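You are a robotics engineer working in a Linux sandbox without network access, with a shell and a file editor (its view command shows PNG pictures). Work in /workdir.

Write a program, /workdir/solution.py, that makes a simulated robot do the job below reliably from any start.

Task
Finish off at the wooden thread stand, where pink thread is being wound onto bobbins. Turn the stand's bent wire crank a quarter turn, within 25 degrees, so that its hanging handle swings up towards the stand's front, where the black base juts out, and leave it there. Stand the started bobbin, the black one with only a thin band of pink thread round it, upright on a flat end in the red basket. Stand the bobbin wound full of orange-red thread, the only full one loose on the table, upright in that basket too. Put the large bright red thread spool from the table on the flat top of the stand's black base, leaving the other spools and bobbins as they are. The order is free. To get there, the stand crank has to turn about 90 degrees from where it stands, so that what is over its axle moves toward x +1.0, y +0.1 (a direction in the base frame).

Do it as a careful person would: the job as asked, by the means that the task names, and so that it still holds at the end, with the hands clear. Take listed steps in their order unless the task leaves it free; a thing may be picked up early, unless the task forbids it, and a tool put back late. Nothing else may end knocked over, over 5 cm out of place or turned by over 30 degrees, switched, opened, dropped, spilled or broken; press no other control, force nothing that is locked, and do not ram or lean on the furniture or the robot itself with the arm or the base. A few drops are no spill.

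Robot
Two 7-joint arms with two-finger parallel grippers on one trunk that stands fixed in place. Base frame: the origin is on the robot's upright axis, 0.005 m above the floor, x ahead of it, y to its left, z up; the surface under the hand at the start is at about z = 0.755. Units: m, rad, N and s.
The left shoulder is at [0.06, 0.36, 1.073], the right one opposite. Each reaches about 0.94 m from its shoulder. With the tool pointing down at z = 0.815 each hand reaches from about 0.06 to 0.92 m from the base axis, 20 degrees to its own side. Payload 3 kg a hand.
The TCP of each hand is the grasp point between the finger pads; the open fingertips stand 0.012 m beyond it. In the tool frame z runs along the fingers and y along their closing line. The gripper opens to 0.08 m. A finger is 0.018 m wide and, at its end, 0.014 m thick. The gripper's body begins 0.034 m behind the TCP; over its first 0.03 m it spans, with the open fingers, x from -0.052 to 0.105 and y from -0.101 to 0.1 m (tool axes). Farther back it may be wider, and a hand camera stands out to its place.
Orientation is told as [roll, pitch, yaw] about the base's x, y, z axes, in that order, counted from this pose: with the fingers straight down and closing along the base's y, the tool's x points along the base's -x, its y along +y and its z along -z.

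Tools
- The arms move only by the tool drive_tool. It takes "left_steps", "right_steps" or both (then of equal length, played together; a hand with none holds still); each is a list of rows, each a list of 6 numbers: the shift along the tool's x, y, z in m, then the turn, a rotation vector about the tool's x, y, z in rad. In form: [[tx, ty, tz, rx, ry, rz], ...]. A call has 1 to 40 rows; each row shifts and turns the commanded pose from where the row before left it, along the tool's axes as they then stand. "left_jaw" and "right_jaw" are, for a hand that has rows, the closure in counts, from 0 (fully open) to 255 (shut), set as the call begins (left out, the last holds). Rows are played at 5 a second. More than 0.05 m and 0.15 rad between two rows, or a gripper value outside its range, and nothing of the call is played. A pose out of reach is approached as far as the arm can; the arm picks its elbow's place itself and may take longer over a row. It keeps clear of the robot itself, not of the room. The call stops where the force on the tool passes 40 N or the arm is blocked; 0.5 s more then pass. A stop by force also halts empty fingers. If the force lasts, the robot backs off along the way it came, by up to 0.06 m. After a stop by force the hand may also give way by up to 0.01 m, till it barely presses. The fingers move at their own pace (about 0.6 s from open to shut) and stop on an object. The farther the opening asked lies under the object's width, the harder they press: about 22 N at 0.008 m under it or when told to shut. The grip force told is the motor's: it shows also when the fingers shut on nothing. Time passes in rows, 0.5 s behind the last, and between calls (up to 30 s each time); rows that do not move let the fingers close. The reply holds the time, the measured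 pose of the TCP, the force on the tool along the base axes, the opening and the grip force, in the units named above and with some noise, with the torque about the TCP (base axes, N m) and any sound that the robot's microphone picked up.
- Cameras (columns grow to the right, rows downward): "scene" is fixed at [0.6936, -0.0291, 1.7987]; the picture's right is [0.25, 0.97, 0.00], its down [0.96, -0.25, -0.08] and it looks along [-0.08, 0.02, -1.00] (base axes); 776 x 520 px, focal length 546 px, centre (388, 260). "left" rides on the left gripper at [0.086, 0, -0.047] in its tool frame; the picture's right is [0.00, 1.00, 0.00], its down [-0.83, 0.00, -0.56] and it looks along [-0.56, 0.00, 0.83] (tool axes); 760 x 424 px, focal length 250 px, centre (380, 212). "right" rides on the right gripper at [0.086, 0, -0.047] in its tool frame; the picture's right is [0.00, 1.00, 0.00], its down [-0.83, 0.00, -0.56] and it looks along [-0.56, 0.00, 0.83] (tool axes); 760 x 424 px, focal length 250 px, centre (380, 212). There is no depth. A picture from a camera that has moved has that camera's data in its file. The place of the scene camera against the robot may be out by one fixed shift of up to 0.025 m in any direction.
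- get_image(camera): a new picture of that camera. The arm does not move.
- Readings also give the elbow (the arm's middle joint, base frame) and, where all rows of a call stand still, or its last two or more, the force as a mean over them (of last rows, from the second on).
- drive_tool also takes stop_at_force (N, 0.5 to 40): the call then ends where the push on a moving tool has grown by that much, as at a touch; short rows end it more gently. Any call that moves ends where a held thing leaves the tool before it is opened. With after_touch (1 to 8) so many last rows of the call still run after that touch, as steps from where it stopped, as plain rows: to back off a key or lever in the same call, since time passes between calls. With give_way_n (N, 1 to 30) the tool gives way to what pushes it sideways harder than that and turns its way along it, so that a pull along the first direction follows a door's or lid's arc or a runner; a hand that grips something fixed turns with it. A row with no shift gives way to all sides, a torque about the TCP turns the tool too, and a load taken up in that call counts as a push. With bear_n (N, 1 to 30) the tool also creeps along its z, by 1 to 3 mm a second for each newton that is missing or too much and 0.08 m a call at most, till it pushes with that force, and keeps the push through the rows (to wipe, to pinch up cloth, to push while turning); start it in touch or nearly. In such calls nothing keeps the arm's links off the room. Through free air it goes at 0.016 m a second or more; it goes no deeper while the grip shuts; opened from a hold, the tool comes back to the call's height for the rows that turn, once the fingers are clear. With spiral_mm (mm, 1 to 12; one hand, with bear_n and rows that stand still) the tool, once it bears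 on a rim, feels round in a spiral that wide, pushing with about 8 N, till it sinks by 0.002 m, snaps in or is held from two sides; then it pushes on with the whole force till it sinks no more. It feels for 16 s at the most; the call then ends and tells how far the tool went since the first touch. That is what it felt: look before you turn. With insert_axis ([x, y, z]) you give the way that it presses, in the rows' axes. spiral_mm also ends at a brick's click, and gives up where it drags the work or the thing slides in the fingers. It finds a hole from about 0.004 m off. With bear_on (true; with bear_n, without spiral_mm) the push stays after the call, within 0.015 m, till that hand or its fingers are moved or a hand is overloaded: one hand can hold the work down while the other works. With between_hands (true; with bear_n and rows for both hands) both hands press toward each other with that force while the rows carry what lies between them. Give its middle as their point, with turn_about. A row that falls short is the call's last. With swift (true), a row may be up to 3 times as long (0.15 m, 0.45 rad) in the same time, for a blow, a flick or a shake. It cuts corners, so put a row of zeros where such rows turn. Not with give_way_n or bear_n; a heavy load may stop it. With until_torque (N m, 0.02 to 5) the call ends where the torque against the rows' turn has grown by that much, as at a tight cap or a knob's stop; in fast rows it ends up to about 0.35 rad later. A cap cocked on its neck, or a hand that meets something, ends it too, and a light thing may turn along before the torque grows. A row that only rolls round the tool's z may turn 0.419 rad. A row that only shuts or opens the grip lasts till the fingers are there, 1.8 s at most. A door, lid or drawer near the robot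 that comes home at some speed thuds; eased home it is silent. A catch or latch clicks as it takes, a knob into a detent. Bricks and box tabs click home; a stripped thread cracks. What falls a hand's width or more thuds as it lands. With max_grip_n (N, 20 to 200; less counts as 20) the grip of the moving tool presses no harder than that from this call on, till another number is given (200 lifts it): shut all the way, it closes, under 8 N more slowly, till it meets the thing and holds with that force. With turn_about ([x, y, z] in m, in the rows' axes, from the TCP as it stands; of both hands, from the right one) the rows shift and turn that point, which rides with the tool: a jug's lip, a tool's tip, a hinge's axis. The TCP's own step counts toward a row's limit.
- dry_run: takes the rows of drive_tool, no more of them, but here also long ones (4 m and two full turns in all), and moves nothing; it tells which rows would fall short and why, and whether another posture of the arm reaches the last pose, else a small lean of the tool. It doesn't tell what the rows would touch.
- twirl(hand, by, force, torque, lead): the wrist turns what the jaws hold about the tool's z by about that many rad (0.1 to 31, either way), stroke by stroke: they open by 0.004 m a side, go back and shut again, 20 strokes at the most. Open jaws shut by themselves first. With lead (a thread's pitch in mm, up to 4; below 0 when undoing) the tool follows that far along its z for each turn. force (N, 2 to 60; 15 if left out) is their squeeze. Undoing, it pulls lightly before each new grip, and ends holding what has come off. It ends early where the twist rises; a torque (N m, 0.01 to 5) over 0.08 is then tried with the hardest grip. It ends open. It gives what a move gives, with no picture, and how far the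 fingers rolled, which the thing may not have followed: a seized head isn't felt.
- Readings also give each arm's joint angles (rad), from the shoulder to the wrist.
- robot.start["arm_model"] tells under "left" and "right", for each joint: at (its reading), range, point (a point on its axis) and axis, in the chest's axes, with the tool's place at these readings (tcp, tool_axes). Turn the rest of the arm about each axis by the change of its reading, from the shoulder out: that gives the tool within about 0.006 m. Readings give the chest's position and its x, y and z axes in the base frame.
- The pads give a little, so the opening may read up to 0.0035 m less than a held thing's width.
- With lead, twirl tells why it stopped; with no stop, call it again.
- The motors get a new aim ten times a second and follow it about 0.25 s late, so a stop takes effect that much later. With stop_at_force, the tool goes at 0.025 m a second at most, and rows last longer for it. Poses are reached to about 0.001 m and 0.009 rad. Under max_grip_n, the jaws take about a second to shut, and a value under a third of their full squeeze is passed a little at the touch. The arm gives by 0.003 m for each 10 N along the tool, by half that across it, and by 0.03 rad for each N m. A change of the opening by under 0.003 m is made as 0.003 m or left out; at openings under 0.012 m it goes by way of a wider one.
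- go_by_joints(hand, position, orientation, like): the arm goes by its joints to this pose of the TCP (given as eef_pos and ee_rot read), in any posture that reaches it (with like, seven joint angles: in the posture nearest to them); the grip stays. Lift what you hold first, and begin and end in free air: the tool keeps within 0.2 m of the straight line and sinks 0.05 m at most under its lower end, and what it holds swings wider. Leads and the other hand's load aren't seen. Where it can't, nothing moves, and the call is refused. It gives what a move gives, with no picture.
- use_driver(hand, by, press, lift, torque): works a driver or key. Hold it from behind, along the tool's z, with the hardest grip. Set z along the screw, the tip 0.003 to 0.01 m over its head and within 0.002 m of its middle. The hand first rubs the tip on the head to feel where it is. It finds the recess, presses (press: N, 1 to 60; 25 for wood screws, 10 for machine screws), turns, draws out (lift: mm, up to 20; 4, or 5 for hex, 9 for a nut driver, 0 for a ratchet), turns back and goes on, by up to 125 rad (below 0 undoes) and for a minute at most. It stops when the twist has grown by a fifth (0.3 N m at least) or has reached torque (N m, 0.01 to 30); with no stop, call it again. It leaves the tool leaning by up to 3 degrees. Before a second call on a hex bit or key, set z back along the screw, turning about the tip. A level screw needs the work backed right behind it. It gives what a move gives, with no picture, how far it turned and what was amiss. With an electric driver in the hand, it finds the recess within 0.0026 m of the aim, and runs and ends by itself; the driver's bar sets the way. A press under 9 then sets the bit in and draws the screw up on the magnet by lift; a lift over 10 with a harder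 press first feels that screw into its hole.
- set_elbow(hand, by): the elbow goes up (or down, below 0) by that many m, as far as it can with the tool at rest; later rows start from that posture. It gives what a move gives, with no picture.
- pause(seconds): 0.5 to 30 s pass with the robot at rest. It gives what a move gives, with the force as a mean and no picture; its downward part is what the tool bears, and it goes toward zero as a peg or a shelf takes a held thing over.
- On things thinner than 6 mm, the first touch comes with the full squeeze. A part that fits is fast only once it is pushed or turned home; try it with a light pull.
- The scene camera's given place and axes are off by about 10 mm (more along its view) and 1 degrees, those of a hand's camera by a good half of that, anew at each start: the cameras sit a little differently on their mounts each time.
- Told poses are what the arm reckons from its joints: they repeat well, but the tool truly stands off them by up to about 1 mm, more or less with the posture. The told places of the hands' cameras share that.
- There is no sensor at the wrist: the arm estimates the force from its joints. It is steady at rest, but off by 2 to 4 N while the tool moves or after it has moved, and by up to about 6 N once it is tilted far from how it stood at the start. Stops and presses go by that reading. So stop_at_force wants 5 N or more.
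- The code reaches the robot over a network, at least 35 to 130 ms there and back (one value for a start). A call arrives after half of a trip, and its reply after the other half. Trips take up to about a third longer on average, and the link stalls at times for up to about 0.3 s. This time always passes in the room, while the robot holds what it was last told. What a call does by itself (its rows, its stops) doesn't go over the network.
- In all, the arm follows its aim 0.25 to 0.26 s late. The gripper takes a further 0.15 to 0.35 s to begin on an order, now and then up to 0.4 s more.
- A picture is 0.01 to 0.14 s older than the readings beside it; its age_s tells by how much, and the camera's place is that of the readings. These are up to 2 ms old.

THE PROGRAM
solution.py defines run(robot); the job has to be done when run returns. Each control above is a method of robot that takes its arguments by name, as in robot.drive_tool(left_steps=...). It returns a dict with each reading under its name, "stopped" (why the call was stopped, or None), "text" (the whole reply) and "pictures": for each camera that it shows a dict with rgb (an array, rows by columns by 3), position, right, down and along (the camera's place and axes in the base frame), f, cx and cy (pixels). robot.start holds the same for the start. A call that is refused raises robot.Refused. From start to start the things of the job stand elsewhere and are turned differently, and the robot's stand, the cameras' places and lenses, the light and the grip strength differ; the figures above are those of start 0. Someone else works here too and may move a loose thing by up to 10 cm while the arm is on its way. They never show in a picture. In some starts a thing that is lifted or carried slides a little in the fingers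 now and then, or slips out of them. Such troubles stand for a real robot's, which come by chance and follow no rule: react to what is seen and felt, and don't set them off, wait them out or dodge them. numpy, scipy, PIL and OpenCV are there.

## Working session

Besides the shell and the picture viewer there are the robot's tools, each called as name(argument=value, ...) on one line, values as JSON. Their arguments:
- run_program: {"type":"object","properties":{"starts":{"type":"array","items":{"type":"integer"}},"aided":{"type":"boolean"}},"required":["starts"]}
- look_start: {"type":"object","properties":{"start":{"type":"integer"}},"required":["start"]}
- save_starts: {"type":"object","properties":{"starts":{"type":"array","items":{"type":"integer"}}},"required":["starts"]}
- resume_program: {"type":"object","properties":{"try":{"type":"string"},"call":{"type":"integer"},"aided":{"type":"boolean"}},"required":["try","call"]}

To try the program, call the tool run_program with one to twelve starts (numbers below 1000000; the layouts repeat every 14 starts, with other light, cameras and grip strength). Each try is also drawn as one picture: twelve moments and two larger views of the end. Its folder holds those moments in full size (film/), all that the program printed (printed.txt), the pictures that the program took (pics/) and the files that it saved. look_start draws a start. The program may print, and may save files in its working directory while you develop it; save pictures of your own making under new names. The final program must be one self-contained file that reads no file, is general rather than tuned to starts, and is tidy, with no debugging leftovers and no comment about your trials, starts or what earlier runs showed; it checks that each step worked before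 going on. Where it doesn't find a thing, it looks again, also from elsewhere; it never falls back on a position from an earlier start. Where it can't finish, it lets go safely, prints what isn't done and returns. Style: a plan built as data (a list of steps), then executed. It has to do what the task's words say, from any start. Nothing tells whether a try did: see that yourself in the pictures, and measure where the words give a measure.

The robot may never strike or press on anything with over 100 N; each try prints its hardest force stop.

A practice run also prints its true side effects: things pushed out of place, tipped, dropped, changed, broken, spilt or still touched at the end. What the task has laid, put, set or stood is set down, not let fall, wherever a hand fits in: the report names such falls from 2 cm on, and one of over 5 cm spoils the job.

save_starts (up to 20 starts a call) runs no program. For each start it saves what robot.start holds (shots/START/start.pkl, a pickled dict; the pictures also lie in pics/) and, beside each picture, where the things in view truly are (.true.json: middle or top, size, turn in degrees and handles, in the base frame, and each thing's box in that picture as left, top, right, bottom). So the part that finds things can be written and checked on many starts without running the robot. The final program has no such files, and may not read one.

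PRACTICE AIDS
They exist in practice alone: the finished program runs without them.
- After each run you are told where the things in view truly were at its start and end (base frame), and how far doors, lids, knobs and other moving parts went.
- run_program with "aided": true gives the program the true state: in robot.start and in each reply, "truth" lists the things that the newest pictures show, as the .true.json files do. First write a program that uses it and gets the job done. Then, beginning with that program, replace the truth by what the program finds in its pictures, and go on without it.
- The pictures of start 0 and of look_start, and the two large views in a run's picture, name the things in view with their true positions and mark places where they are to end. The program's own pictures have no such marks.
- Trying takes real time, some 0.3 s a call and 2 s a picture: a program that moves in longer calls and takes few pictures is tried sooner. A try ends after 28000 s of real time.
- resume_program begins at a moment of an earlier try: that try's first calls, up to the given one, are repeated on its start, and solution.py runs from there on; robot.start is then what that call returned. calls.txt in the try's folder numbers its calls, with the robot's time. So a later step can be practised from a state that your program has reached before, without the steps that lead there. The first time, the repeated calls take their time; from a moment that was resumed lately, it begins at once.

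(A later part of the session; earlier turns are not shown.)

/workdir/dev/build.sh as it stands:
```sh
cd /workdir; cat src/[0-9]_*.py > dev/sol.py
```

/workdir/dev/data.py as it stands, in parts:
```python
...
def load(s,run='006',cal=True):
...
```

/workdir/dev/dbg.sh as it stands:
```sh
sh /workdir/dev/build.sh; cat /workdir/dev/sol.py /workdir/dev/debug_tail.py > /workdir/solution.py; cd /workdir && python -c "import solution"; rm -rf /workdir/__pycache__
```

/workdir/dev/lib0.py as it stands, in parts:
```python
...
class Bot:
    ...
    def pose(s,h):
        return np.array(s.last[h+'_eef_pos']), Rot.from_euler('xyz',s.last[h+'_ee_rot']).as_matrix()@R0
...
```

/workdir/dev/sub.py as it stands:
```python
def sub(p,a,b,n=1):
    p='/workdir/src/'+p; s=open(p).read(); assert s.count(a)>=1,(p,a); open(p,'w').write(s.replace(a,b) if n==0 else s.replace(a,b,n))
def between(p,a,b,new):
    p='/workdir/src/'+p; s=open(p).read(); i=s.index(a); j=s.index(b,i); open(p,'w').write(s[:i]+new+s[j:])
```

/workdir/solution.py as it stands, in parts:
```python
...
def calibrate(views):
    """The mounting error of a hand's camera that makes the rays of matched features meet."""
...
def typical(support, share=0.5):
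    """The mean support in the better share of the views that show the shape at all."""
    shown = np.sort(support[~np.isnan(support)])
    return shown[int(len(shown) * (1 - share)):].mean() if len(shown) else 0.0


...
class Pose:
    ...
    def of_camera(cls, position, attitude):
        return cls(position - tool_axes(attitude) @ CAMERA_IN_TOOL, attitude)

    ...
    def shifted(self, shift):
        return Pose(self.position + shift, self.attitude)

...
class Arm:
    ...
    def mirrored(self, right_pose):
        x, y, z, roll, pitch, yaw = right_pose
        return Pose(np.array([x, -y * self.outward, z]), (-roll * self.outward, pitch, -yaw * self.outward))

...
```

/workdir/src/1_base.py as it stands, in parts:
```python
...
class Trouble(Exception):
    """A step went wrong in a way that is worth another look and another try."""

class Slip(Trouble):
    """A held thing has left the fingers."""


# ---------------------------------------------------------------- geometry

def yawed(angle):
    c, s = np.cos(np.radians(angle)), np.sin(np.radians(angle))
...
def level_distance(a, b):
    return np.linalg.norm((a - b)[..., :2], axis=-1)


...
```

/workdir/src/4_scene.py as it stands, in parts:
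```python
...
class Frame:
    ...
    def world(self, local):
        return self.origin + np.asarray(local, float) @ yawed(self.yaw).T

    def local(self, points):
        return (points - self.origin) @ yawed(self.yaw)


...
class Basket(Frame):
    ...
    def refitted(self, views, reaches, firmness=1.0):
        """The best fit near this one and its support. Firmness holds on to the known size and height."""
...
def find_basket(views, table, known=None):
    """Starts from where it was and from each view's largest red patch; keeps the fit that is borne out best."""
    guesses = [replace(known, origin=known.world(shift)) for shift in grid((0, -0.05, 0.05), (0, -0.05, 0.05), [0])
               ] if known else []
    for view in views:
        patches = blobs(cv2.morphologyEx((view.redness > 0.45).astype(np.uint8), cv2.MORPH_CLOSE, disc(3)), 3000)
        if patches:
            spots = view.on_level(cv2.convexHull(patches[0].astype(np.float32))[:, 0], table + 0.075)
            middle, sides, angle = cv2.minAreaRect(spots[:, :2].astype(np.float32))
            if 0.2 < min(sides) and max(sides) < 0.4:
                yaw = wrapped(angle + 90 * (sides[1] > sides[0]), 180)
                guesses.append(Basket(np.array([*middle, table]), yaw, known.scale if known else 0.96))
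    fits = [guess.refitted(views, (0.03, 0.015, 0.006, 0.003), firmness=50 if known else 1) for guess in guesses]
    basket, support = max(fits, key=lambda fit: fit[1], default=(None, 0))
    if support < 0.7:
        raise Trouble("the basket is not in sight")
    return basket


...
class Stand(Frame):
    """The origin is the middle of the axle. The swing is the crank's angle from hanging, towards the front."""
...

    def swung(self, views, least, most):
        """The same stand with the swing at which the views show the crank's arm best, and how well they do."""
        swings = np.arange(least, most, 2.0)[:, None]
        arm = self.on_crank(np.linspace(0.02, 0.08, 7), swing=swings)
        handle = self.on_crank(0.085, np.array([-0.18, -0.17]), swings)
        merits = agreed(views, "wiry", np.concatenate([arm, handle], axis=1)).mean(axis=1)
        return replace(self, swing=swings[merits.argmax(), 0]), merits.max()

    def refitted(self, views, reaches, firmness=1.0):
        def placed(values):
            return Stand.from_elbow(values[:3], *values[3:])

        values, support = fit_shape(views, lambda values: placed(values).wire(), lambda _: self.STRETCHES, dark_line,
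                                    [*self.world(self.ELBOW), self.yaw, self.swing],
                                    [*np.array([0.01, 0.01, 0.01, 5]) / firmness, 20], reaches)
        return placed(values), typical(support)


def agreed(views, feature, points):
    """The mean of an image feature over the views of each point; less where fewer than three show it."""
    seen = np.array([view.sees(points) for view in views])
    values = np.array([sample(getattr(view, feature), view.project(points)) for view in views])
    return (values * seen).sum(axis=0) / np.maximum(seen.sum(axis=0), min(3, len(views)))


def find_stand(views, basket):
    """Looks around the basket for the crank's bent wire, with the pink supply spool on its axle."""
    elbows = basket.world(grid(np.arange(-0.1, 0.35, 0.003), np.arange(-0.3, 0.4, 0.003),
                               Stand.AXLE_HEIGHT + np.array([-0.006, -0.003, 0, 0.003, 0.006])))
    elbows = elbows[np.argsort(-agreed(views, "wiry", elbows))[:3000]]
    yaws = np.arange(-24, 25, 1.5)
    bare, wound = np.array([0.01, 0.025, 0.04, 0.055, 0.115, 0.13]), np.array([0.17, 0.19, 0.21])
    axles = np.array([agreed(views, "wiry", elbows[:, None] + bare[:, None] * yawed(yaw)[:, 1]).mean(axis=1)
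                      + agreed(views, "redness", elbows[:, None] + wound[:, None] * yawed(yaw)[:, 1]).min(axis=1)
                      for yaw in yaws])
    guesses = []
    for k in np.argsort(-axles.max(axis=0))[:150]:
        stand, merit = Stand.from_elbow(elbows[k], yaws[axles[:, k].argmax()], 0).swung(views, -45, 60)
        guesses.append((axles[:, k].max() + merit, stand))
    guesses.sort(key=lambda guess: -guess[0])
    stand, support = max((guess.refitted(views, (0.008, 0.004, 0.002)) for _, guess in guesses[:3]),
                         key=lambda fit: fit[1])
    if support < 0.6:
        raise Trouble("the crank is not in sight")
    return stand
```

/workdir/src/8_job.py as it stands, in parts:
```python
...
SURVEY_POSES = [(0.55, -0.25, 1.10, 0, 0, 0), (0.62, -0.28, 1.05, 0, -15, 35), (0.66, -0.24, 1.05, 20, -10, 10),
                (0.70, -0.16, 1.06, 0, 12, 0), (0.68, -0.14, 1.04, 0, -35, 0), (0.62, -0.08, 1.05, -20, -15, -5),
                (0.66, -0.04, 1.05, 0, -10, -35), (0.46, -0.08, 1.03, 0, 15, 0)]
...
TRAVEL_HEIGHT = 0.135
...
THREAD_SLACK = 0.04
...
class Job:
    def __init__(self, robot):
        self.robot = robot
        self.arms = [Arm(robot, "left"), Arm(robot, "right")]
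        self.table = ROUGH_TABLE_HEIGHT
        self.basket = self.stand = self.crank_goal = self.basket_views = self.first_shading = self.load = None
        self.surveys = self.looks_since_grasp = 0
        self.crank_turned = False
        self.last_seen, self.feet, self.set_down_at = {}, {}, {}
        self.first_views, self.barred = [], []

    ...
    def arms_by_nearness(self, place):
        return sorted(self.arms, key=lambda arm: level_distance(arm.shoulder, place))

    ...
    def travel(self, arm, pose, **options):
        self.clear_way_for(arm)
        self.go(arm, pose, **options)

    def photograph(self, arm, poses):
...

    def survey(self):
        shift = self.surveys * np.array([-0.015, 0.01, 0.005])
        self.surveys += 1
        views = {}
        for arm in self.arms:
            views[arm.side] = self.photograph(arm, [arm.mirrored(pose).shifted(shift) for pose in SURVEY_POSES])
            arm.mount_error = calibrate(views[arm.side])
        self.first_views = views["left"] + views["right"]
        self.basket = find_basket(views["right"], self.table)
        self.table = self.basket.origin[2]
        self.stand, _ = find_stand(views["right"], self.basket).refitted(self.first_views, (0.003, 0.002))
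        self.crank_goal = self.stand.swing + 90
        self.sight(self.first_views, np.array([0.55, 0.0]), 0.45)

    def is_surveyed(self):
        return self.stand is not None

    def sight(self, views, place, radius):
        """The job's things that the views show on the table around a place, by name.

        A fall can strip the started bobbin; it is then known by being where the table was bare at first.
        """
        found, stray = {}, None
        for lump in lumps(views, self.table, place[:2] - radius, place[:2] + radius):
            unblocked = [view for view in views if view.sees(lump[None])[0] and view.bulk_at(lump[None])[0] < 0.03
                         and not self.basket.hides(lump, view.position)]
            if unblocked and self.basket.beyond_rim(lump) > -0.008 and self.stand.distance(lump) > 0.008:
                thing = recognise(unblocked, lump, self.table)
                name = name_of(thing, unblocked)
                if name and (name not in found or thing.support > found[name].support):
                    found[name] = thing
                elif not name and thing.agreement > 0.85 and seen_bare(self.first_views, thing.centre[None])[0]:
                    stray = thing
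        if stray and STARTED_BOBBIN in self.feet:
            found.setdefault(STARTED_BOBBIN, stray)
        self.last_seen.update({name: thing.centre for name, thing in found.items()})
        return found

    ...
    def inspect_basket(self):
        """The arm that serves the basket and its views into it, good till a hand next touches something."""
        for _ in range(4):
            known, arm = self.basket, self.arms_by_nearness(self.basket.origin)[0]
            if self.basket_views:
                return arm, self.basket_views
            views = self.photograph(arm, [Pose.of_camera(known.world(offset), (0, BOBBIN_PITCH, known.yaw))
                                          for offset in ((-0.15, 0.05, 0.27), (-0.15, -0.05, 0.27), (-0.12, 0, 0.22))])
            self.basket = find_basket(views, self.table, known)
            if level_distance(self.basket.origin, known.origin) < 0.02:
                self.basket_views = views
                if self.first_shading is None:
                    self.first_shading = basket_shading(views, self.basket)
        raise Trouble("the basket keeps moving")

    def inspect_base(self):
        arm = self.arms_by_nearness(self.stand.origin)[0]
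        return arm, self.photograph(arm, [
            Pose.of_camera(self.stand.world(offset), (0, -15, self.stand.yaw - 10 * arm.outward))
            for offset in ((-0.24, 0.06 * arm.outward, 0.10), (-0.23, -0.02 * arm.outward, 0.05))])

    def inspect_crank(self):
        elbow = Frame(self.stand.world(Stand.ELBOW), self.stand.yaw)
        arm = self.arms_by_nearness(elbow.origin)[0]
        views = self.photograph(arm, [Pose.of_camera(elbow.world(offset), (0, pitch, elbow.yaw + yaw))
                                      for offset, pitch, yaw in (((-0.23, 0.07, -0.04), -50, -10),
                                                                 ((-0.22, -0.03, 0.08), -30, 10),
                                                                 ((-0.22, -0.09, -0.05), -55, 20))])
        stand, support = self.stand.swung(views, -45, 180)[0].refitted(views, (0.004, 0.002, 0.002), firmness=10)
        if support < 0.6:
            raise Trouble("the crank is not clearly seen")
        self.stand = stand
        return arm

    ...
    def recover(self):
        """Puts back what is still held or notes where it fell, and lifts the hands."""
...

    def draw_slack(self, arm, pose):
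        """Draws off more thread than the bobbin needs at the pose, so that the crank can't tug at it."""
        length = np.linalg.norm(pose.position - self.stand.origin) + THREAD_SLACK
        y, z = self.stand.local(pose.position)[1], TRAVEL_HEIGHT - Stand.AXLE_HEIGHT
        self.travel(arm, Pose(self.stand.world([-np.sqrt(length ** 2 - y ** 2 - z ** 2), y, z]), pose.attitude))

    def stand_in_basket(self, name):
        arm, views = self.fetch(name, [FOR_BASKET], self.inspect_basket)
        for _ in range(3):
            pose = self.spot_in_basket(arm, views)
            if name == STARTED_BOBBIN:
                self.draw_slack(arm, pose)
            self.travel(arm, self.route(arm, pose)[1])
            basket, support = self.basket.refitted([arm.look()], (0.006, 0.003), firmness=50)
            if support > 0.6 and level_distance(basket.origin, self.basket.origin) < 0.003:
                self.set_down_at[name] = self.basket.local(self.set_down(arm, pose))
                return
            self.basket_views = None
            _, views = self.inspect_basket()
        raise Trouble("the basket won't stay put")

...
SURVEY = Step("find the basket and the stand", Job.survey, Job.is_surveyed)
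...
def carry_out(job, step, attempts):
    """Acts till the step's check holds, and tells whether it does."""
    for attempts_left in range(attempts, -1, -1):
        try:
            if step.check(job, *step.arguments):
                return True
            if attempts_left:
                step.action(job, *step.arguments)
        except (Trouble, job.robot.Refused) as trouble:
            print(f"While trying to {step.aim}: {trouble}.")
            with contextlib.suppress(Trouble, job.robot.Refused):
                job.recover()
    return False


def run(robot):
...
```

```bash
cd /workdir/dev && grep -h "fit /inspect_crank" ../runs/0{17,18,23,25,27}_*/trace.txt | grep -o "[0-9.]*)$" | sort | head -3 | tr '\n' ' '; python - <<'E'
from sub import *
sub('1_base.py','''class Slip(Trouble):
    """A held thing has left the fingers."""
''','''class Slip(Trouble):
    """A held thing has left the fingers."""


class Lost(Trouble):
    """The basket or the stand is not where it was expected."""
''')
sub('4_scene.py','raise Trouble("the basket is not in sight")','raise Lost("the basket is not in sight")')
sub('4_scene.py','raise Trouble("the crank is not in sight")','raise Lost("the crank is not in sight")')
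sub('4_scene.py','def find_stand(views, basket):','def find_stand(views, basket, most_swing):')
sub('4_scene.py','.swung(views, -45, 60)','.swung(views, most_swing)')
sub('4_scene.py','def swung(self, views, least, most):','def swung(self, views, most=180):')
sub('4_scene.py','np.arange(least, most, 2.0)','np.arange(-45, most, 2.0)')
between('8_job.py',"    def survey(self):","    def sight(self",'''    def survey(self):
        """Calibrates the hands' cameras and finds everything, each time from slightly different viewpoints."""
        shift = self.surveys % 3 * np.array([-0.015, 0.01, 0.005])
        self.surveys += 1
        views = {}
        for arm in self.arms:
            views[arm.side] = self.photograph(arm, [arm.mirrored(pose).shifted(shift) for pose in SURVEY_POSES])
            arm.mount_error = calibrate(views[arm.side])
        both = views["left"] + views["right"]
        self.basket = find_basket(views["right"], self.table)
        self.table = self.basket.origin[2]
        stand = find_stand(views["right"], self.basket, most_swing=180 if self.crank_turned else 60)
        self.stand, _ = stand.refitted(both, (0.003, 0.002))
        if self.crank_goal is None:
            self.first_views, self.crank_goal = both, self.stand.swing + 90
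        self.sight(both, np.array([0.55, 0.0]), 0.45)
        self.surveyed = True

    def is_surveyed(self):
        return self.surveyed

''')
sub('8_job.py',"        self.crank_turned = False\n","        self.surveyed = self.crank_turned = False\n")
between('8_job.py',"    def inspect_base(self):","    def inspect_crank",'''    def inspect_base(self):
        arm = self.arms_by_nearness(self.stand.origin)[0]
        views = self.photograph(arm, [
            Pose.of_camera(self.stand.world(offset), (0, -15, self.stand.yaw - 10 * arm.outward))
            for offset in ((-0.24, 0.06 * arm.outward, 0.10), (-0.23, -0.02 * arm.outward, 0.05))])
        self.stand.confirmed(views)
        return arm, views

''')
between('8_job.py',"        stand, support = self.stand.swung(views, -45, 180)","        return arm\n","        self.stand = self.stand.swung(views)[0].confirmed(views)\n")
sub('4_scene.py','''        return placed(values), typical(support)
''','''        return placed(values), typical(support)

    def confirmed(self, views):
        """The same stand, adjusted to close views, which have to show it about where it was."""
        stand, support = self.refitted(views, (0.004, 0.002, 0.002), firmness=10)
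        if support < 0.75 or level_distance(stand.origin, self.origin) > 0.01:
            raise Lost("the stand is not seen where it was")
        return stand
''')
sub('8_job.py','''            with contextlib.suppress(Trouble, job.robot.Refused):
                job.recover()
''','''            with contextlib.suppress(Trouble, job.robot.Refused):
                job.recover()
                if isinstance(trouble, Lost) and step is not SURVEY:
                    job.survey()
''')
between('8_job.py',"    def draw_slack","    def stand_in_basket",'''    def draw_slack(self, arm, pose):
        """Sees that more thread is off the supply than the bobbin needs at the pose, so that nothing tugs at it."""
        length = np.linalg.norm(pose.position - self.stand.origin) + THREAD_SLACK
        if np.linalg.norm(self.load.grasp.position - self.stand.origin) < length:
            y, z = self.stand.local(pose.position)[1], TRAVEL_HEIGHT - Stand.AXLE_HEIGHT
            self.travel(arm, Pose(self.stand.world([-np.sqrt(length ** 2 - y ** 2 - z ** 2), y, z]), pose.attitude))

''')
E
cd ..; sh dev/dbg.sh; cat >> solution.py <<'E'

# exercise the recovery from a lost stand: falsify the remembered pose once before the base and once after the crank
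_ib, _ic = Job.inspect_base, Job.inspect_crank; _done = set()
def _ib2(self):
    if 'b' not in _done: _done.add('b'); self.stand = replace(self.stand, origin=self.stand.origin + [-0.03, 0.04, 0])
    return _ib(self)
def _ic2(self):
    if 'c' not in _done and self.crank_turned: _done.add('c'); self.stand = replace(self.stand, origin=self.stand.origin + [-0.03, -0.04, 0])
    return _ic(self)
Job.inspect_base, Job.inspect_crank = _ib2, _ic2
E
python -c "import solution"
```

```text
0.9750) 0.9769) 0.9776) 
```

run_program(starts=[107,100], aided=true)

```text
start 107: the program ran to its end; ended at 396 s after 251 calls; force stops 0; side effects: none; picture: runs/028_start107/film.png
truly, at the start (base frame, m): stand crank middle [0.92, -0.047, 0.965], turned to 0.0 degrees (shut 0.0, open 360.0); started bobbin middle [0.513, 0.038, 0.779], turned -176.0 degrees; red basket top [0.768, -0.206, 0.768], turned -99.0 degrees; wound bobbin middle [0.439, -0.019, 0.779], turned -64.0 degrees; large thread spool middle [0.524, 0.156, 0.784], turned -94.0 degrees; thread stand base top [0.85, 0.033, 0.843], turned -94.0 degrees; filament tape roll middle [0.579, -0.472, 0.824], turned 114.0 degrees; right lid clip middle [0.693, 0.386, 0.859], turned to 0.0 degrees (shut 0.0, open 95.0); red basket middle [0.768, -0.206, 0.807], turned -99.0 degrees; front lid clip middle [0.603, 0.459, 0.859], turned to 0.0 degrees (shut 0.0, open 95.0); wound bobbin middle [0.768, -0.284, 0.783], turned -17.0 degrees; open carton middle [0.675, -0.439, 0.81], turned -100.0 degrees; wound bobbin middle [0.768, -0.23, 0.783], turned -41.0 degrees; red-headed lure middle [0.929, -0.355, 0.925], turned 0.0 degrees; wound bobbin middle [0.79, -0.26, 0.783], turned -36.0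 degrees; wound bobbin middle [0.767, -0.192, 0.783], turned -47.0 degrees
truly, at the end (base frame, m): stand crank middle [0.909, -0.048, 0.983], turned to -89.4 degrees (shut 0.0, open 360.0); started bobbin middle [0.698, -0.189, 0.783], turned 147.0 degrees; red basket top [0.768, -0.206, 0.768], turned -99.0 degrees; wound bobbin middle [0.718, -0.219, 0.783], turned -61.0 degrees; large thread spool middle [0.83, 0.0, 0.863], turned -79.0 degrees; thread stand base top [0.85, 0.03, 0.843], turned -94.0 degrees; front lid clip middle [0.603, 0.459, 0.859], turned to 0.0 degrees (shut 0.0, open 95.0); clip lid middle [0.698, 0.452, 0.868], turned -94.0 degrees; left lid clip middle [0.703, 0.517, 0.859], turned to 0.0 degrees (shut 0.0, open 95.0); right lid clip middle [0.693, 0.386, 0.859], turned to 0.0 degrees (shut 0.0, open 95.0); clear box middle [0.698, 0.452, 0.818], turned -94.0 degrees; short silver lure middle [0.636, 0.472, 0.777], turned -15.0 degrees; treble hook middle [0.638, 0.436, 0.78], turned 171.0 degrees
truly, parts that move: stand crank turns from 0 (shut) to 360 (open) degrees: 0 at the start, -89.4 to 0 on the way, -89.4 at the end; right lid clip turns from 0 (shut) to 95 (open) degrees: 0 at the start, 0 to 0 on the way, 0 at the end; front lid clip turns from 0 (shut) to 95 (open) degrees: 0 at the start, 0 to 0 on the way, 0 at the end; back lid clip turns from 0 (shut) to 95 (open) degrees: 0 at the start, 0 to 0 on the way, 0 at the end; supply spool turns from 0 (shut) to 360 (open) degrees: 0 at the start, 0 to 0 on the way, 0 at the end; left lid clip turns from 0 (shut) to 95 (open) degrees: 0 at the start, 0 to 0 on the way, 0 at the end
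While trying to put the large spool on the stand's base: the stand is not seen where it was.
While trying to turn the crank a quarter turn: the stand is not seen where it was.

start 100: the program ran to its end; ended at 386 s after 250 calls; force stops 0; side effects: none; picture: runs/028_start100/film.png
truly, at the start (base frame, m): stand crank middle [0.854, -0.011, 0.965], turned to 0.0 degrees (shut 0.0, open 360.0); started bobbin middle [0.458, 0.058, 0.779], turned -36.0 degrees; red basket top [0.716, -0.183, 0.768], turned -94.0 degrees; wound bobbin middle [0.444, -0.031, 0.779], turned -57.0 degrees; large thread spool middle [0.443, 0.158, 0.784], turned -90.0 degrees; thread stand base top [0.778, 0.062, 0.843], turned -90.0 degrees; filament tape roll middle [0.547, -0.465, 0.825], turned 119.0 degrees; right lid clip middle [0.592, 0.4, 0.859], turned to 0.0 degrees (shut 0.0, open 95.0); yellow lure middle [0.775, 0.432, 0.908], turned -131.0 degrees; open carton middle [0.643, -0.422, 0.811], turned -95.0 degrees; foam tape roll middle [0.871, 0.311, 0.935], turned -90.0 degrees; tall reel box lid middle [0.865, 0.313, 0.922], turned to -0.0 degrees (shut 0.0, open 120.0); gold line spool middle [0.714, -0.449, 0.814], turned -90.0 degrees; clip lid middle [0.591, 0.467, 0.868], turned -90.0 degrees; wound bobbin middle [0.654, -0.474, 0.784], turned 3.0 degrees; wound bobbin middle [0.723, -0.262, 0.783], turned -12.0 degrees
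truly, at the end (base frame, m): stand crank middle [0.845, -0.013, 0.982], turned to -88.7 degrees (shut 0.0, open 360.0); started bobbin middle [0.642, -0.168, 0.783], turned -38.0 degrees; red basket top [0.716, -0.183, 0.768], turned -94.0 degrees; wound bobbin middle [0.667, -0.2, 0.783], turned -19.0 degrees; large thread spool middle [0.76, 0.029, 0.863], turned -74.0 degrees; thread stand base top [0.779, 0.06, 0.843], turned -89.0 degrees; yellow lure middle [0.775, 0.432, 0.908], turned -131.0 degrees; clear box middle [0.591, 0.467, 0.817], turned -90.0 degrees; medium silver lure middle [0.587, 0.468, 0.777], turned -75.0 degrees; medium silver lure middle [0.615, 0.493, 0.777], turned -77.0 degrees; purple lid middle [0.59, 0.463, 0.769], turned -88.0 degrees; red-headed lure middle [0.889, -0.318, 0.922], turned 5.0 degrees; long silver lure middle [0.615, 0.43, 0.777], turned 81.0 degrees
truly, parts that move: stand crank turns from 0 (shut) to 360 (open) degrees: 0 at the start, -88.9 to 0.1 on the way, -88.7 at the end; right lid clip turns from 0 (shut) to 95 (open) degrees: 0 at the start, 0 to 0 on the way, 0 at the end; tall reel box lid turns from 0 (shut) to 120 (open) degrees: -0 at the start, -0 to -0 on the way, -0 at the end; back lid clip turns from 0 (shut) to 95 (open) degrees: 0 at the start, 0 to 0 on the way, 0 at the end; supply spool turns from 0 (shut) to 360 (open) degrees: 0 at the start, 0 to 0 on the way, 0 at the end; front lid clip turns from 0 (shut) to 95 (open) degrees: 0 at the start, 0 to 0 on the way, 0 at the end; left lid clip turns from 0 (shut) to 95 (open) degrees: 0 at the start, 0 to 0 on the way, 0 at the end; squat reel box lid turns from 0 (shut) to 120 (open) degrees: -0 at the start, -0 to -0 on the way, -0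 at the end
While trying to put the large spool on the stand's base: the stand is not seen where it was.
While trying to turn the crank a quarter turn: the stand is not seen where it was.
```

```bash
cd /workdir && sh dev/dbg.sh && python -c "import solution"
```

```text
(no output)
```

run_program(starts=[200,201,202,203,204,205,206,207,208,209,210,211], aided=false)

```text
start 200: the program ran to its end; ended at 367 s after 190 calls; force stops 0; side effects: none; picture: runs/029_start200/film.png
truly, at the start (base frame, m): stand crank middle [0.901, -0.007, 0.967], turned to 0.0 degrees (shut 0.0, open 360.0); started bobbin middle [0.592, 0.021, 0.781], turned -81.0 degrees; red basket top [0.754, -0.172, 0.77], turned -97.0 degrees; wound bobbin middle [0.409, -0.06, 0.781], turned 9.0 degrees; large thread spool middle [0.498, 0.182, 0.786], turned -92.0 degrees; thread stand base top [0.829, 0.069, 0.845], turned -92.0 degrees; filament tape roll middle [0.576, -0.444, 0.824], turned 116.0 degrees; red basket middle [0.754, -0.172, 0.81], turned -97.0 degrees; open carton middle [0.67, -0.408, 0.811], turned -98.0 degrees; wound bobbin middle [0.757, -0.252, 0.785], turned -15.0 degrees; wound bobbin middle [0.755, -0.197, 0.785], turned -39.0 degrees; wound bobbin middle [0.753, -0.157, 0.785], turned -45.0 degrees; wound bobbin middle [0.779, -0.227, 0.785], turned -34.0 degrees; gold line spool middle [0.735, -0.437, 0.815], turned -92.0 degrees; wound bobbin middle [0.79, -0.261, 0.785], turned -16.0 degrees; wound bobbin middle [0.783, -0.172, 0.785], turned -18.0 degrees
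truly, at the end (base frame, m): stand crank middle [0.891, -0.008, 0.985], turned to -89.9 degrees (shut 0.0, open 360.0); started bobbin middle [0.689, -0.147, 0.785], turned 163.0 degrees; red basket top [0.754, -0.172, 0.77], turned -97.0 degrees; wound bobbin middle [0.704, -0.187, 0.785], turned 46.0 degrees; large thread spool middle [0.809, 0.04, 0.864], turned -77.0 degrees; thread stand base top [0.829, 0.068, 0.845], turned -92.0 degrees; front lid clip middle [0.567, 0.487, 0.861], turned to 0.0 degrees (shut 0.0, open 95.0); clip lid middle [0.662, 0.483, 0.87], turned -92.0 degrees; left lid clip middle [0.665, 0.549, 0.861], turned to 0.0 degrees (shut 0.0, open 95.0); right lid clip middle [0.66, 0.417, 0.861], turned to 0.0 degrees (shut 0.0, open 95.0); clear box middle [0.662, 0.483, 0.819], turned -92.0 degrees; short silver lure middle [0.6, 0.501, 0.779], turned -13.0 degrees
truly, parts that move: stand crank turns from 0 (shut) to 360 (open) degrees: 0 at the start, -89.9 to 0.1 on the way, -89.9 at the end; right lid clip turns from 0 (shut) to 95 (open) degrees: 0 at the start, 0 to 0 on the way, 0 at the end; front lid clip turns from 0 (shut) to 95 (open) degrees: 0 at the start, 0 to 0 on the way, 0 at the end; supply spool turns from 0 (shut) to 360 (open) degrees: 0 at the start, 0 to 277.6 on the way, 277.6 at the end; left lid clip turns from 0 (shut) to 95 (open) degrees: 0 at the start, 0 to 0 on the way, 0 at the end
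While trying to stand the wound bobbin in the basket: the wound bobbin is no longer where it was.

start 201: the program did not end by itself; ended at 97 s after 67 calls; force stops 0; side effects: none; picture: runs/029_start201/film.png
truly, at the start (base frame, m): stand crank middle [0.857, -0.05, 0.951], turned to 0.0 degrees (shut 0.0, open 360.0); started bobbin middle [0.568, -0.024, 0.765], turned 153.0 degrees; red basket top [0.716, -0.218, 0.754], turned -95.0 degrees; wound bobbin middle [0.389, -0.039, 0.765], turned 2.0 degrees; large thread spool middle [0.449, 0.128, 0.77], turned -91.0 degrees; thread stand base top [0.783, 0.025, 0.829], turned -91.0 degrees; red-headed lure middle [0.886, -0.357, 0.908], turned 3.0 degrees; red basket middle [0.716, -0.218, 0.791], turned -95.0 degrees; gold lure middle [0.898, -0.322, 0.9], turned -4.0 degrees; right lid clip middle [0.603, 0.367, 0.845], turned to 0.0 degrees (shut 0.0, open 95.0); wound bobbin middle [0.721, -0.294, 0.768], turned -13.0 degrees; wound bobbin middle [0.717, -0.242, 0.768], turned -37.0 degrees; wound bobbin middle [0.741, -0.269, 0.768], turned -33.0 degrees; wound bobbin middle [0.714, -0.204, 0.768], turned -43.0 degrees; wound bobbin middle [0.752, -0.301, 0.768], turned -14.0 degrees; wound bobbin middle [0.743, -0.218, 0.768], turned -16.0 degrees
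truly, at the end (base frame, m): stand crank middle [0.857, -0.05, 0.951], turned to 0.0 degrees (shut 0.0, open 360.0); started bobbin middle [0.568, -0.024, 0.765], turned 153.0 degrees; red basket top [0.716, -0.218, 0.754], turned -95.0 degrees; wound bobbin middle [0.389, -0.039, 0.765], turned 2.0 degrees; large thread spool middle [0.449, 0.128, 0.77], turned -91.0 degrees; thread stand base top [0.783, 0.025, 0.829], turned -91.0 degrees; empty bobbin middle [0.622, 0.226, 0.765], turned -53.0 degrees; empty bobbin middle [0.662, 0.182, 0.765], turned -31.0 degrees; empty bobbin middle [0.655, 0.217, 0.765], turned -52.0 degrees; empty bobbin middle [0.645, 0.252, 0.765], turned -77.0 degrees; empty bobbin middle [0.637, 0.286, 0.765], turned -40.0 degrees; right lid clip middle [0.603, 0.367, 0.845], turned to 0.0 degrees (shut 0.0, open 95.0); empty bobbin middle [0.698, 0.208, 0.765], turned -86.0 degrees; empty bobbin middle [0.681, 0.245, 0.765], turned -32.0 degrees; empty bobbin middle [0.671, 0.278, 0.765], turned -66.0 degrees; treble hook middle [0.55, 0.397, 0.765], turned -174.0 degrees
truly, parts that move: stand crank turns from 0 (shut) to 360 (open) degrees: 0 at the start, 0 to 0 on the way, 0 at the end; right lid clip turns from 0 (shut) to 95 (open) degrees: 0 at the start, 0 to 0 on the way, 0 at the end; supply spool turns from 0 (shut) to 360 (open) degrees: 0 at the start, 0 to 0 on the way, 0 at the end; front lid clip turns from 0 (shut) to 95 (open) degrees: 0 at the start, 0 to 0 on the way, 0 at the end; back lid clip turns from 0 (shut) to 95 (open) degrees: 0 at the start, 0 to 0 on the way, 0 at the end; tall reel box lid turns from 0 (shut) to 120 (open) degrees: -0 at the start, -0 to -0 on the way, -0 at the end; left lid clip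 turns from 0 (shut) to 95 (open) degrees: 0 at the start, 0 to 0 on the way, 0 at the end; squat reel box lid turns from 0 (shut) to 120 (open) degrees: -0 at the start, -0 to -0 on the way, -0 at the end

start 202: the program did not end by itself; ended at 75 s after 52 calls; force stops 0; side effects: wound bobbin is still touched; picture: runs/029_start202/film.png
truly, at the start (base frame, m): stand crank middle [0.926, -0.06, 0.953], turned to 0.1 degrees (shut 0.0, open 360.0); started bobbin middle [0.477, -0.007, 0.768], turned -18.0 degrees; red basket top [0.771, -0.216, 0.756], turned -100.0 degrees; wound bobbin middle [0.414, -0.071, 0.768], turned 156.0 degrees; large thread spool middle [0.534, 0.15, 0.773], turned -95.0 degrees; thread stand base top [0.858, 0.021, 0.831], turned -95.0 degrees; empty bobbin middle [0.714, 0.234, 0.768], turned -57.0 degrees; right lid clip middle [0.707, 0.377, 0.847], turned to 0.0 degrees (shut 0.0, open 95.0); empty bobbin middle [0.75, 0.188, 0.768], turned -35.0 degrees; empty bobbin middle [0.747, 0.222, 0.768], turned -57.0 degrees; empty bobbin middle [0.739, 0.258, 0.768], turned -82.0 degrees; empty bobbin middle [0.734, 0.293, 0.768], turned -45.0 degrees; empty bobbin middle [0.775, 0.248, 0.768], turned -36.0 degrees; empty bobbin middle [0.788, 0.21, 0.768], turned -90.0 degrees; front lid clip middle [0.619, 0.452, 0.848], turned to 0.0 degrees (shut 0.0, open 95.0); empty bobbin middle [0.768, 0.282, 0.768], turned -71.0 degrees
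truly, at the end (base frame, m): stand crank middle [0.926, -0.06, 0.953], turned to 0.1 degrees (shut 0.0, open 360.0); started bobbin middle [0.477, -0.007, 0.768], turned -18.0 degrees; red basket top [0.771, -0.216, 0.756], turned -100.0 degrees; wound bobbin middle [0.415, -0.071, 0.813], turned 156.0 degrees; large thread spool middle [0.534, 0.15, 0.773], turned -95.0 degrees; thread stand base top [0.858, 0.021, 0.831], turned -95.0 degrees; rod offcut middle [0.748, -0.086, 0.759], turned -111.0 degrees; wound bobbin middle [0.766, -0.132, 0.772], turned -56.0 degrees; rod offcut middle [0.782, -0.083, 0.759], turned -110.0 degrees; rod offcut middle [0.785, -0.067, 0.759], turned -113.0 degrees; front lid clip middle [0.619, 0.452, 0.848], turned to 0.0 degrees (shut 0.0, open 95.0); wound bobbin middle [0.78, -0.167, 0.772], turned -59.0 degrees; wound bobbin middle [0.771, -0.202, 0.772], turned -48.0 degrees; red basket middle [0.771, -0.216, 0.796], turned -100.0 degrees; wound bobbin middle [0.798, -0.137, 0.772], turned -15.0 degrees; wound bobbin middle [0.771, -0.241, 0.772], turned -42.0 degrees
truly, parts that move: stand crank turns from 0 (shut) to 360 (open) degrees: 0.1 at the start, 0.1 to 0.1 on the way, 0.1 at the end; right lid clip turns from 0 (shut) to 95 (open) degrees: 0 at the start, 0 to 0 on the way, 0 at the end; front lid clip turns from 0 (shut) to 95 (open) degrees: 0 at the start, 0 to 0 on the way, 0 at the end; back lid clip turns from 0 (shut) to 95 (open) degrees: 0 at the start, 0 to 0 on the way, 0 at the end; supply spool turns from 0 (shut) to 360 (open) degrees: 0 at the start, 0 to 0 on the way, 0 at the end; left lid clip turns from 0 (shut) to 95 (open) degrees: 0 at the start, 0 to 0 on the way, 0 at the end

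start 203: the simulator could not run this start; take another

start 204: the program ran to its end; ended at 343 s after 172 calls; force stops 0; side effects: none; picture: runs/029_start204/film.png
truly, at the start (base frame, m): stand crank middle [0.93, -0.074, 0.953], turned to 0.0 degrees (shut 0.0, open 360.0); started bobbin middle [0.657, 0.024, 0.767], turned -50.0 degrees; red basket top [0.773, -0.228, 0.756], turned -101.0 degrees; wound bobbin middle [0.516, -0.012, 0.767], turned 112.0 degrees; large thread spool middle [0.541, 0.142, 0.772], turned -96.0 degrees; thread stand base top [0.863, 0.008, 0.831], turned -96.0 degrees; filament tape roll middle [0.575, -0.488, 0.811], turned 112.0 degrees; red basket middle [0.773, -0.228, 0.794], turned -101.0 degrees; wound bobbin middle [0.77, -0.304, 0.771], turned -19.0 degrees; open carton middle [0.672, -0.458, 0.798], turned -102.0 degrees; wound bobbin middle [0.772, -0.252, 0.771], turned -43.0 degrees; right lid clip middle [0.718, 0.366, 0.847], turned to 0.0 degrees (shut 0.0, open 95.0); wound bobbin middle [0.773, -0.214, 0.771], turned -49.0 degrees; wound bobbin middle [0.793, -0.282, 0.771], turned -38.0 degrees; wound bobbin middle [0.801, -0.315, 0.771], turned -20.0 degrees; empty bobbin middle [0.722, 0.223, 0.767], turned -58.0 degrees
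truly, at the end (base frame, m): stand crank middle [0.92, -0.073, 0.971], turned to -90.3 degrees (shut 0.0, open 360.0); started bobbin middle [0.705, -0.207, 0.771], turned -89.0 degrees; red basket top [0.773, -0.228, 0.756], turned -101.0 degrees; wound bobbin middle [0.726, -0.239, 0.771], turned 143.0 degrees; large thread spool middle [0.843, -0.021, 0.851], turned -81.0 degrees; thread stand base top [0.863, 0.007, 0.831], turned -96.0 degrees; front lid clip middle [0.63, 0.442, 0.847], turned to 0.0 degrees (shut 0.0, open 95.0); clip lid middle [0.725, 0.432, 0.856], turned -96.0 degrees; right lid clip middle [0.718, 0.366, 0.847], turned to 0.0 degrees (shut 0.0, open 95.0)
truly, parts that move: stand crank turns from 0 (shut) to 360 (open) degrees: 0 at the start, -91.5 to 0.1 on the way, -90.3 at the end; right lid clip turns from 0 (shut) to 95 (open) degrees: 0 at the start, 0 to 0 on the way, 0 at the end; front lid clip turns from 0 (shut) to 95 (open) degrees: 0 at the start, 0 to 0 on the way, 0 at the end; left lid clip turns from 0 (shut) to 95 (open) degrees: 0 at the start, 0 to 0 on the way, 0 at the end; back lid clip turns from 0 (shut) to 95 (open) degrees: 0 at the start, 0 to 0 on the way, 0 at the end; supply spool turns from 0 (shut) to 360 (open) degrees: 0 at the start, 0 to 389.4 on the way, 389.4 at the end

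start 205: the program ran to its end; ended at 453 s after 223 calls; force stops 0; side effects: wound bobbin tipped; picture: runs/029_start205/film.png
truly, at the start (base frame, m): stand crank middle [0.92, -0.046, 0.965], turned to 0.0 degrees (shut 0.0, open 360.0); started bobbin middle [0.513, 0.038, 0.779], turned -176.0 degrees; red basket top [0.768, -0.205, 0.768], turned -99.0 degrees; wound bobbin middle [0.439, -0.019, 0.779], turned -64.0 degrees; large thread spool middle [0.524, 0.156, 0.784], turned -94.0 degrees; thread stand base top [0.85, 0.033, 0.843], turned -94.0 degrees; filament tape roll middle [0.579, -0.472, 0.824], turned 114.0 degrees; open carton middle [0.675, -0.439, 0.81], turned -100.0 degrees; right lid clip middle [0.693, 0.386, 0.859], turned to 0.0 degrees (shut 0.0, open 95.0); empty bobbin middle [0.702, 0.243, 0.779], turned -56.0 degrees; empty bobbin middle [0.739, 0.197, 0.779], turned -34.0 degrees; empty bobbin middle [0.735, 0.232, 0.779], turned -55.0 degrees; empty bobbin middle [0.727, 0.268, 0.779], turned -81.0 degrees; red basket middle [0.768, -0.205, 0.807], turned -99.0 degrees; wound bobbin middle [0.681, -0.49, 0.785], turned -1.0 degrees; wound bobbin middle [0.768, -0.284, 0.783], turned -17.0 degrees
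truly, at the end (base frame, m): stand crank middle [0.91, -0.048, 0.983], turned to -89.1 degrees (shut 0.0, open 360.0); started bobbin middle [0.698, -0.187, 0.783], turned 147.0 degrees; red basket top [0.768, -0.205, 0.768], turned -99.0 degrees; wound bobbin middle [0.724, -0.249, 0.783], turned 49.0 degrees; large thread spool middle [0.829, 0.001, 0.863], turned -79.0 degrees; thread stand base top [0.851, 0.03, 0.843], turned -94.0 degrees; front lid clip middle [0.603, 0.459, 0.859], turned to 0.0 degrees (shut 0.0, open 95.0); clip lid middle [0.698, 0.452, 0.868], turned -94.0 degrees; left lid clip middle [0.703, 0.518, 0.859], turned to 0.0 degrees (shut 0.0, open 95.0); right lid clip middle [0.693, 0.386, 0.859], turned to 0.0 degrees (shut 0.0, open 95.0); clear box middle [0.698, 0.452, 0.818], turned -94.0 degrees; short silver lure middle [0.635, 0.472, 0.777], turned -15.0 degrees; treble hook middle [0.638, 0.436, 0.78], turned 171.0 degrees
truly, parts that move: stand crank turns from 0 (shut) to 360 (open) degrees: 0 at the start, -89.1 to 0.2 on the way, -89.1 at the end; right lid clip turns from 0 (shut) to 95 (open) degrees: 0 at the start, 0 to 0 on the way, 0 at the end; front lid clip turns from 0 (shut) to 95 (open) degrees: 0 at the start, 0 to 0 on the way, 0 at the end; back lid clip turns from 0 (shut) to 95 (open) degrees: 0 at the start, 0 to 0 on the way, 0 at the end; supply spool turns from 0 (shut) to 360 (open) degrees: 0 at the start, 0 to 0 on the way, 0 at the end; left lid clip turns from 0 (shut) to 95 (open) degrees: 0 at the start, 0 to 0 on the way, 0 at the end
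While trying to stand the wound bobbin in the basket: it slipped out of the fingers.

start 206: the program ran to its end; ended at 373 s after 176 calls; force stops 0; side effects: none; picture: runs/029_start206/film.png
truly, at the start (base frame, m): stand crank middle [0.903, -0.013, 0.966], turned to 0.0 degrees (shut 0.0, open 360.0); started bobbin middle [0.625, 0.07, 0.78], turned 102.0 degrees; red basket top [0.779, -0.194, 0.769], turned -90.0 degrees; wound bobbin middle [0.453, -0.025, 0.78], turned 150.0 degrees; large thread spool middle [0.48, 0.124, 0.785], turned -85.0 degrees; thread stand base top [0.822, 0.054, 0.844], turned -85.0 degrees; right lid clip middle [0.61, 0.377, 0.86], turned to 0.0 degrees (shut 0.0, open 95.0); empty bobbin middle [0.642, 0.238, 0.78], turned -47.0 degrees; front lid clip middle [0.51, 0.435, 0.86], turned to 0.0 degrees (shut 0.0, open 95.0); empty bobbin middle [0.677, 0.232, 0.78], turned -46.0 degrees; empty bobbin middle [0.686, 0.199, 0.78], turned -25.0 degrees; clip lid middle [0.605, 0.443, 0.869], turned -85.0 degrees; empty bobbin middle [0.663, 0.266, 0.78], turned -72.0 degrees; empty bobbin middle [0.651, 0.299, 0.78], turned -35.0 degrees; empty bobbin middle [0.7, 0.263, 0.78], turned -26.0 degrees; empty bobbin middle [0.687, 0.295, 0.78], turned -60.0 degrees
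truly, at the end (base frame, m): stand crank middle [0.893, -0.014, 0.984], turned to -90.3 degrees (shut 0.0, open 360.0); started bobbin middle [0.707, -0.188, 0.784], turned 74.0 degrees; red basket top [0.779, -0.194, 0.769], turned -90.0 degrees; wound bobbin middle [0.735, -0.216, 0.784], turned -168.0 degrees; large thread spool middle [0.806, 0.019, 0.864], turned -70.0 degrees; thread stand base top [0.822, 0.054, 0.844], turned -85.0 degrees; front lid clip middle [0.51, 0.435, 0.86], turned to 0.0 degrees (shut 0.0, open 95.0); clip lid middle [0.605, 0.443, 0.869], turned -85.0 degrees; right lid clip middle [0.61, 0.377, 0.86], turned to 0.0 degrees (shut 0.0, open 95.0); clear box middle [0.605, 0.443, 0.819], turned -85.0 degrees; squat reel box lid middle [0.771, 0.571, 0.893], turned to -0.0 degrees (shut 0.0, open 120.0); yellow lure middle [0.791, 0.423, 0.911], turned -127.0 degrees; treble hook middle [0.555, 0.402, 0.781], turned -169.0 degrees; medium silver lure middle [0.6, 0.445, 0.778], turned -70.0 degrees; medium silver lure middle [0.626, 0.472, 0.778], turned -72.0 degrees
truly, parts that move: stand crank turns from 0 (shut) to 360 (open) degrees: 0 at the start, -90.5 to 0.1 on the way, -90.3 at the end; right lid clip turns from 0 (shut) to 95 (open) degrees: 0 at the start, 0 to 0 on the way, 0 at the end; front lid clip turns from 0 (shut) to 95 (open) degrees: 0 at the start, 0 to 0 on the way, 0 at the end; back lid clip turns from 0 (shut) to 95 (open) degrees: 0 at the start, 0 to 0 on the way, 0 at the end; tall reel box lid turns from 0 (shut) to 120 (open) degrees: -0 at the start, -0 to -0 on the way, -0 at the end; supply spool turns from 0 (shut) to 360 (open) degrees: 0 at the start, 0 to 426.8 on the way, 426.8 at the end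; left lid clip turns from 0 (shut) to 95 (open) degrees: 0 at the start, 0 to 0 on the way, 0 at the end; squat reel box lid turns from 0 (shut) to 120 (open) degrees: -0 at the start, -0 to -0 on the way, -0 at the end

start 207: the program ran to its end; ended at 353 s after 172 calls; force stops 0; side effects: none; picture: runs/029_start207/film.png
truly, at the start (base frame, m): stand crank middle [0.888, 0.015, 0.962], turned to 0.0 degrees (shut 0.0, open 360.0); started bobbin middle [0.586, 0.079, 0.777], turned -27.0 degrees; red basket top [0.755, -0.16, 0.765], turned -93.0 degrees; wound bobbin middle [0.504, -0.088, 0.777], turned -92.0 degrees; large thread spool middle [0.471, 0.172, 0.782], turned -88.0 degrees; thread stand base top [0.81, 0.086, 0.84], turned -88.0 degrees; right lid clip middle [0.614, 0.419, 0.856], turned to 0.0 degrees (shut 0.0, open 95.0); clip lid middle [0.611, 0.485, 0.865], turned -88.0 degrees; empty bobbin middle [0.639, 0.279, 0.777], turned -50.0 degrees; empty bobbin middle [0.661, 0.306, 0.777], turned -74.0 degrees; empty bobbin middle [0.651, 0.339, 0.777], turned -37.0 degrees; empty bobbin middle [0.673, 0.271, 0.777], turned -49.0 degrees; empty bobbin middle [0.686, 0.334, 0.777], turned -63.0 degrees; empty bobbin middle [0.697, 0.301, 0.777], turned -29.0 degrees; empty bobbin middle [0.681, 0.238, 0.777], turned -28.0 degrees; front lid clip middle [0.516, 0.482, 0.856], turned to 0.0 degrees (shut 0.0, open 95.0)
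truly, at the end (base frame, m): stand crank middle [0.878, 0.014, 0.98], turned to -90.2 degrees (shut 0.0, open 360.0); started bobbin middle [0.69, -0.145, 0.781], turned -79.0 degrees; red basket top [0.755, -0.16, 0.765], turned -93.0 degrees; wound bobbin middle [0.708, -0.179, 0.781], turned -52.0 degrees; large thread spool middle [0.792, 0.053, 0.86], turned -73.0 degrees; thread stand base top [0.81, 0.085, 0.84], turned -88.0 degrees; front lid clip middle [0.516, 0.482, 0.856], turned to 0.0 degrees (shut 0.0, open 95.0); clip lid middle [0.611, 0.485, 0.865], turned -88.0 degrees; left lid clip middle [0.609, 0.552, 0.856], turned to 0.0 degrees (shut 0.0, open 95.0); right lid clip middle [0.614, 0.419, 0.856], turned to 0.0 degrees (shut 0.0, open 95.0); back lid clip middle [0.706, 0.489, 0.856], turned to 0.0 degrees (shut 0.0, open 95.0); clear box middle [0.611, 0.485, 0.815], turned -88.0 degrees; yellow lure middle [0.796, 0.456, 0.898], turned -129.0 degrees; squat reel box lid middle [0.784, 0.605, 0.886], turned to -0.0 degrees (shut 0.0, open 120.0); medium silver lure middle [0.607, 0.487, 0.775], turned -73.0 degrees; medium silver lure middle [0.634, 0.513, 0.775], turned -75.0 degrees
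truly, parts that move: stand crank turns from 0 (shut) to 360 (open) degrees: 0 at the start, -90.5 to 0.1 on the way, -90.2 at the end; right lid clip turns from 0 (shut) to 95 (open) degrees: 0 at the start, 0 to 0 on the way, 0 at the end; front lid clip turns from 0 (shut) to 95 (open) degrees: 0 at the start, 0 to 0 on the way, 0 at the end; tall reel box lid turns from 0 (shut) to 120 (open) degrees: -0 at the start, -0 to -0 on the way, -0 at the end; supply spool turns from 0 (shut) to 360 (open) degrees: 0 at the start, 0 to 292.9 on the way, 292.9 at the end; left lid clip turns from 0 (shut) to 95 (open) degrees: 0 at the start, 0 to 0 on the way, 0 at the end; squat reel box lid turns from 0 (shut) to 120 (open) degrees: -0 at the start, -0 to -0 on the way, -0 at the end; back lid clip turns from 0 (shut) to 95 (open) degrees: 0 at the start, 0 to 0 on the way, 0 at the end

start 208: the simulator could not run this start; take another

start 209: the simulator could not run this start; take another

start 210: the simulator could not run this start; take another

start 211: the simulator could not run this start; take another
```

```bash
cd /workdir; df -h /workdir /tmp | cat; free -m; nproc; uptime; ps aux --sort=-%cpu | head -5 | cut -c1-160; du -sh runs; ls -la runs/029_start201 runs/029_start202 | head -24; cat runs/029_start201/printed.txt runs/029_start202/printed.txt; tail -3 runs/029_start201/calls.txt; ls -d runs/029*
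```

```text
Filesystem      Size  Used Avail Use% Mounted on
/dev/vda        252G  4.8G   77G   6% /
/dev/vda        252G  4.8G   77G   6% /
               total        used        free      shared  buff/cache   available
Mem:            3987         360        3440          13         411        3626
Swap:              0           0           0
2
 09:38:59 up  2:33,  0 users,  load average: 1.38, 9.71, 10.57
USER       PID %CPU %MEM    VSZ   RSS TTY      STAT START   TIME COMMAND
root        48  1.5  0.0      0     0 ?        S    07:05   2:24 [kswapd0]
root         1  0.7  0.3  66612 14352 ?        S<Ll 07:05   1:06 /process_api --firecracker-init --addr 0.0.0.0:2024 --max-ws-buffer-size 32768 --block-local-co
root     16506  0.3  0.0      0     0 ?        I    09:34   0:00 [kworker/0:0-virtio_vsock]
3.2G	runs
runs/029_start201:
total 1620
drwxr-xr-x  4 agent agent    4096 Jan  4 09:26 .
drwxr-xr-x 86 agent agent    4096 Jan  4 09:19 ..
-rw-r--r--  1 agent agent    1367 Jan  1  1970 calls.txt
drwxr-xr-x  2 agent agent    4096 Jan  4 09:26 film
-rw-r--r--  1 agent agent 1553395 Jan  1  1970 film.png
drwxr-xr-x  2 agent agent    4096 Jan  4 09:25 pics
-rw-r--r--  1 agent agent       0 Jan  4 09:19 printed.txt
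-rw-r--r--  1 agent agent   79066 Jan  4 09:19 solution.py
-rw-r--r--  1 agent agent       0 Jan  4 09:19 trace.txt

runs/029_start202:
total 1552
drwxr-xr-x  4 agent agent    4096 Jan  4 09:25 .
drwxr-xr-x 86 agent agent    4096 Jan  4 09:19 ..
-rw-r--r--  1 agent agent    1053 Jan  1  1970 calls.txt
drwxr-xr-x  2 agent agent    4096 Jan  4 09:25 film
-rw-r--r--  1 agent agent 1482988 Jan  1  1970 film.png
drwxr-xr-x  2 agent agent    4096 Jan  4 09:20 pics
-rw-r--r--  1 agent agent       0 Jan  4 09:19 printed.txt
-rw-r--r--  1 agent agent   79066 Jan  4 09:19 solution.py
-rw-r--r--  1 agent agent       0 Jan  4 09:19 trace.txt
65 89.2 s get_image
66 95.4 s drive_tool
67 97.5 s get_image
runs/029_start200
runs/029_start201
runs/029_start202
runs/029_start203
runs/029_start204
runs/029_start205
runs/029_start206
runs/029_start207
runs/029_start208
runs/029_start209
runs/029_start210
runs/029_start211
```

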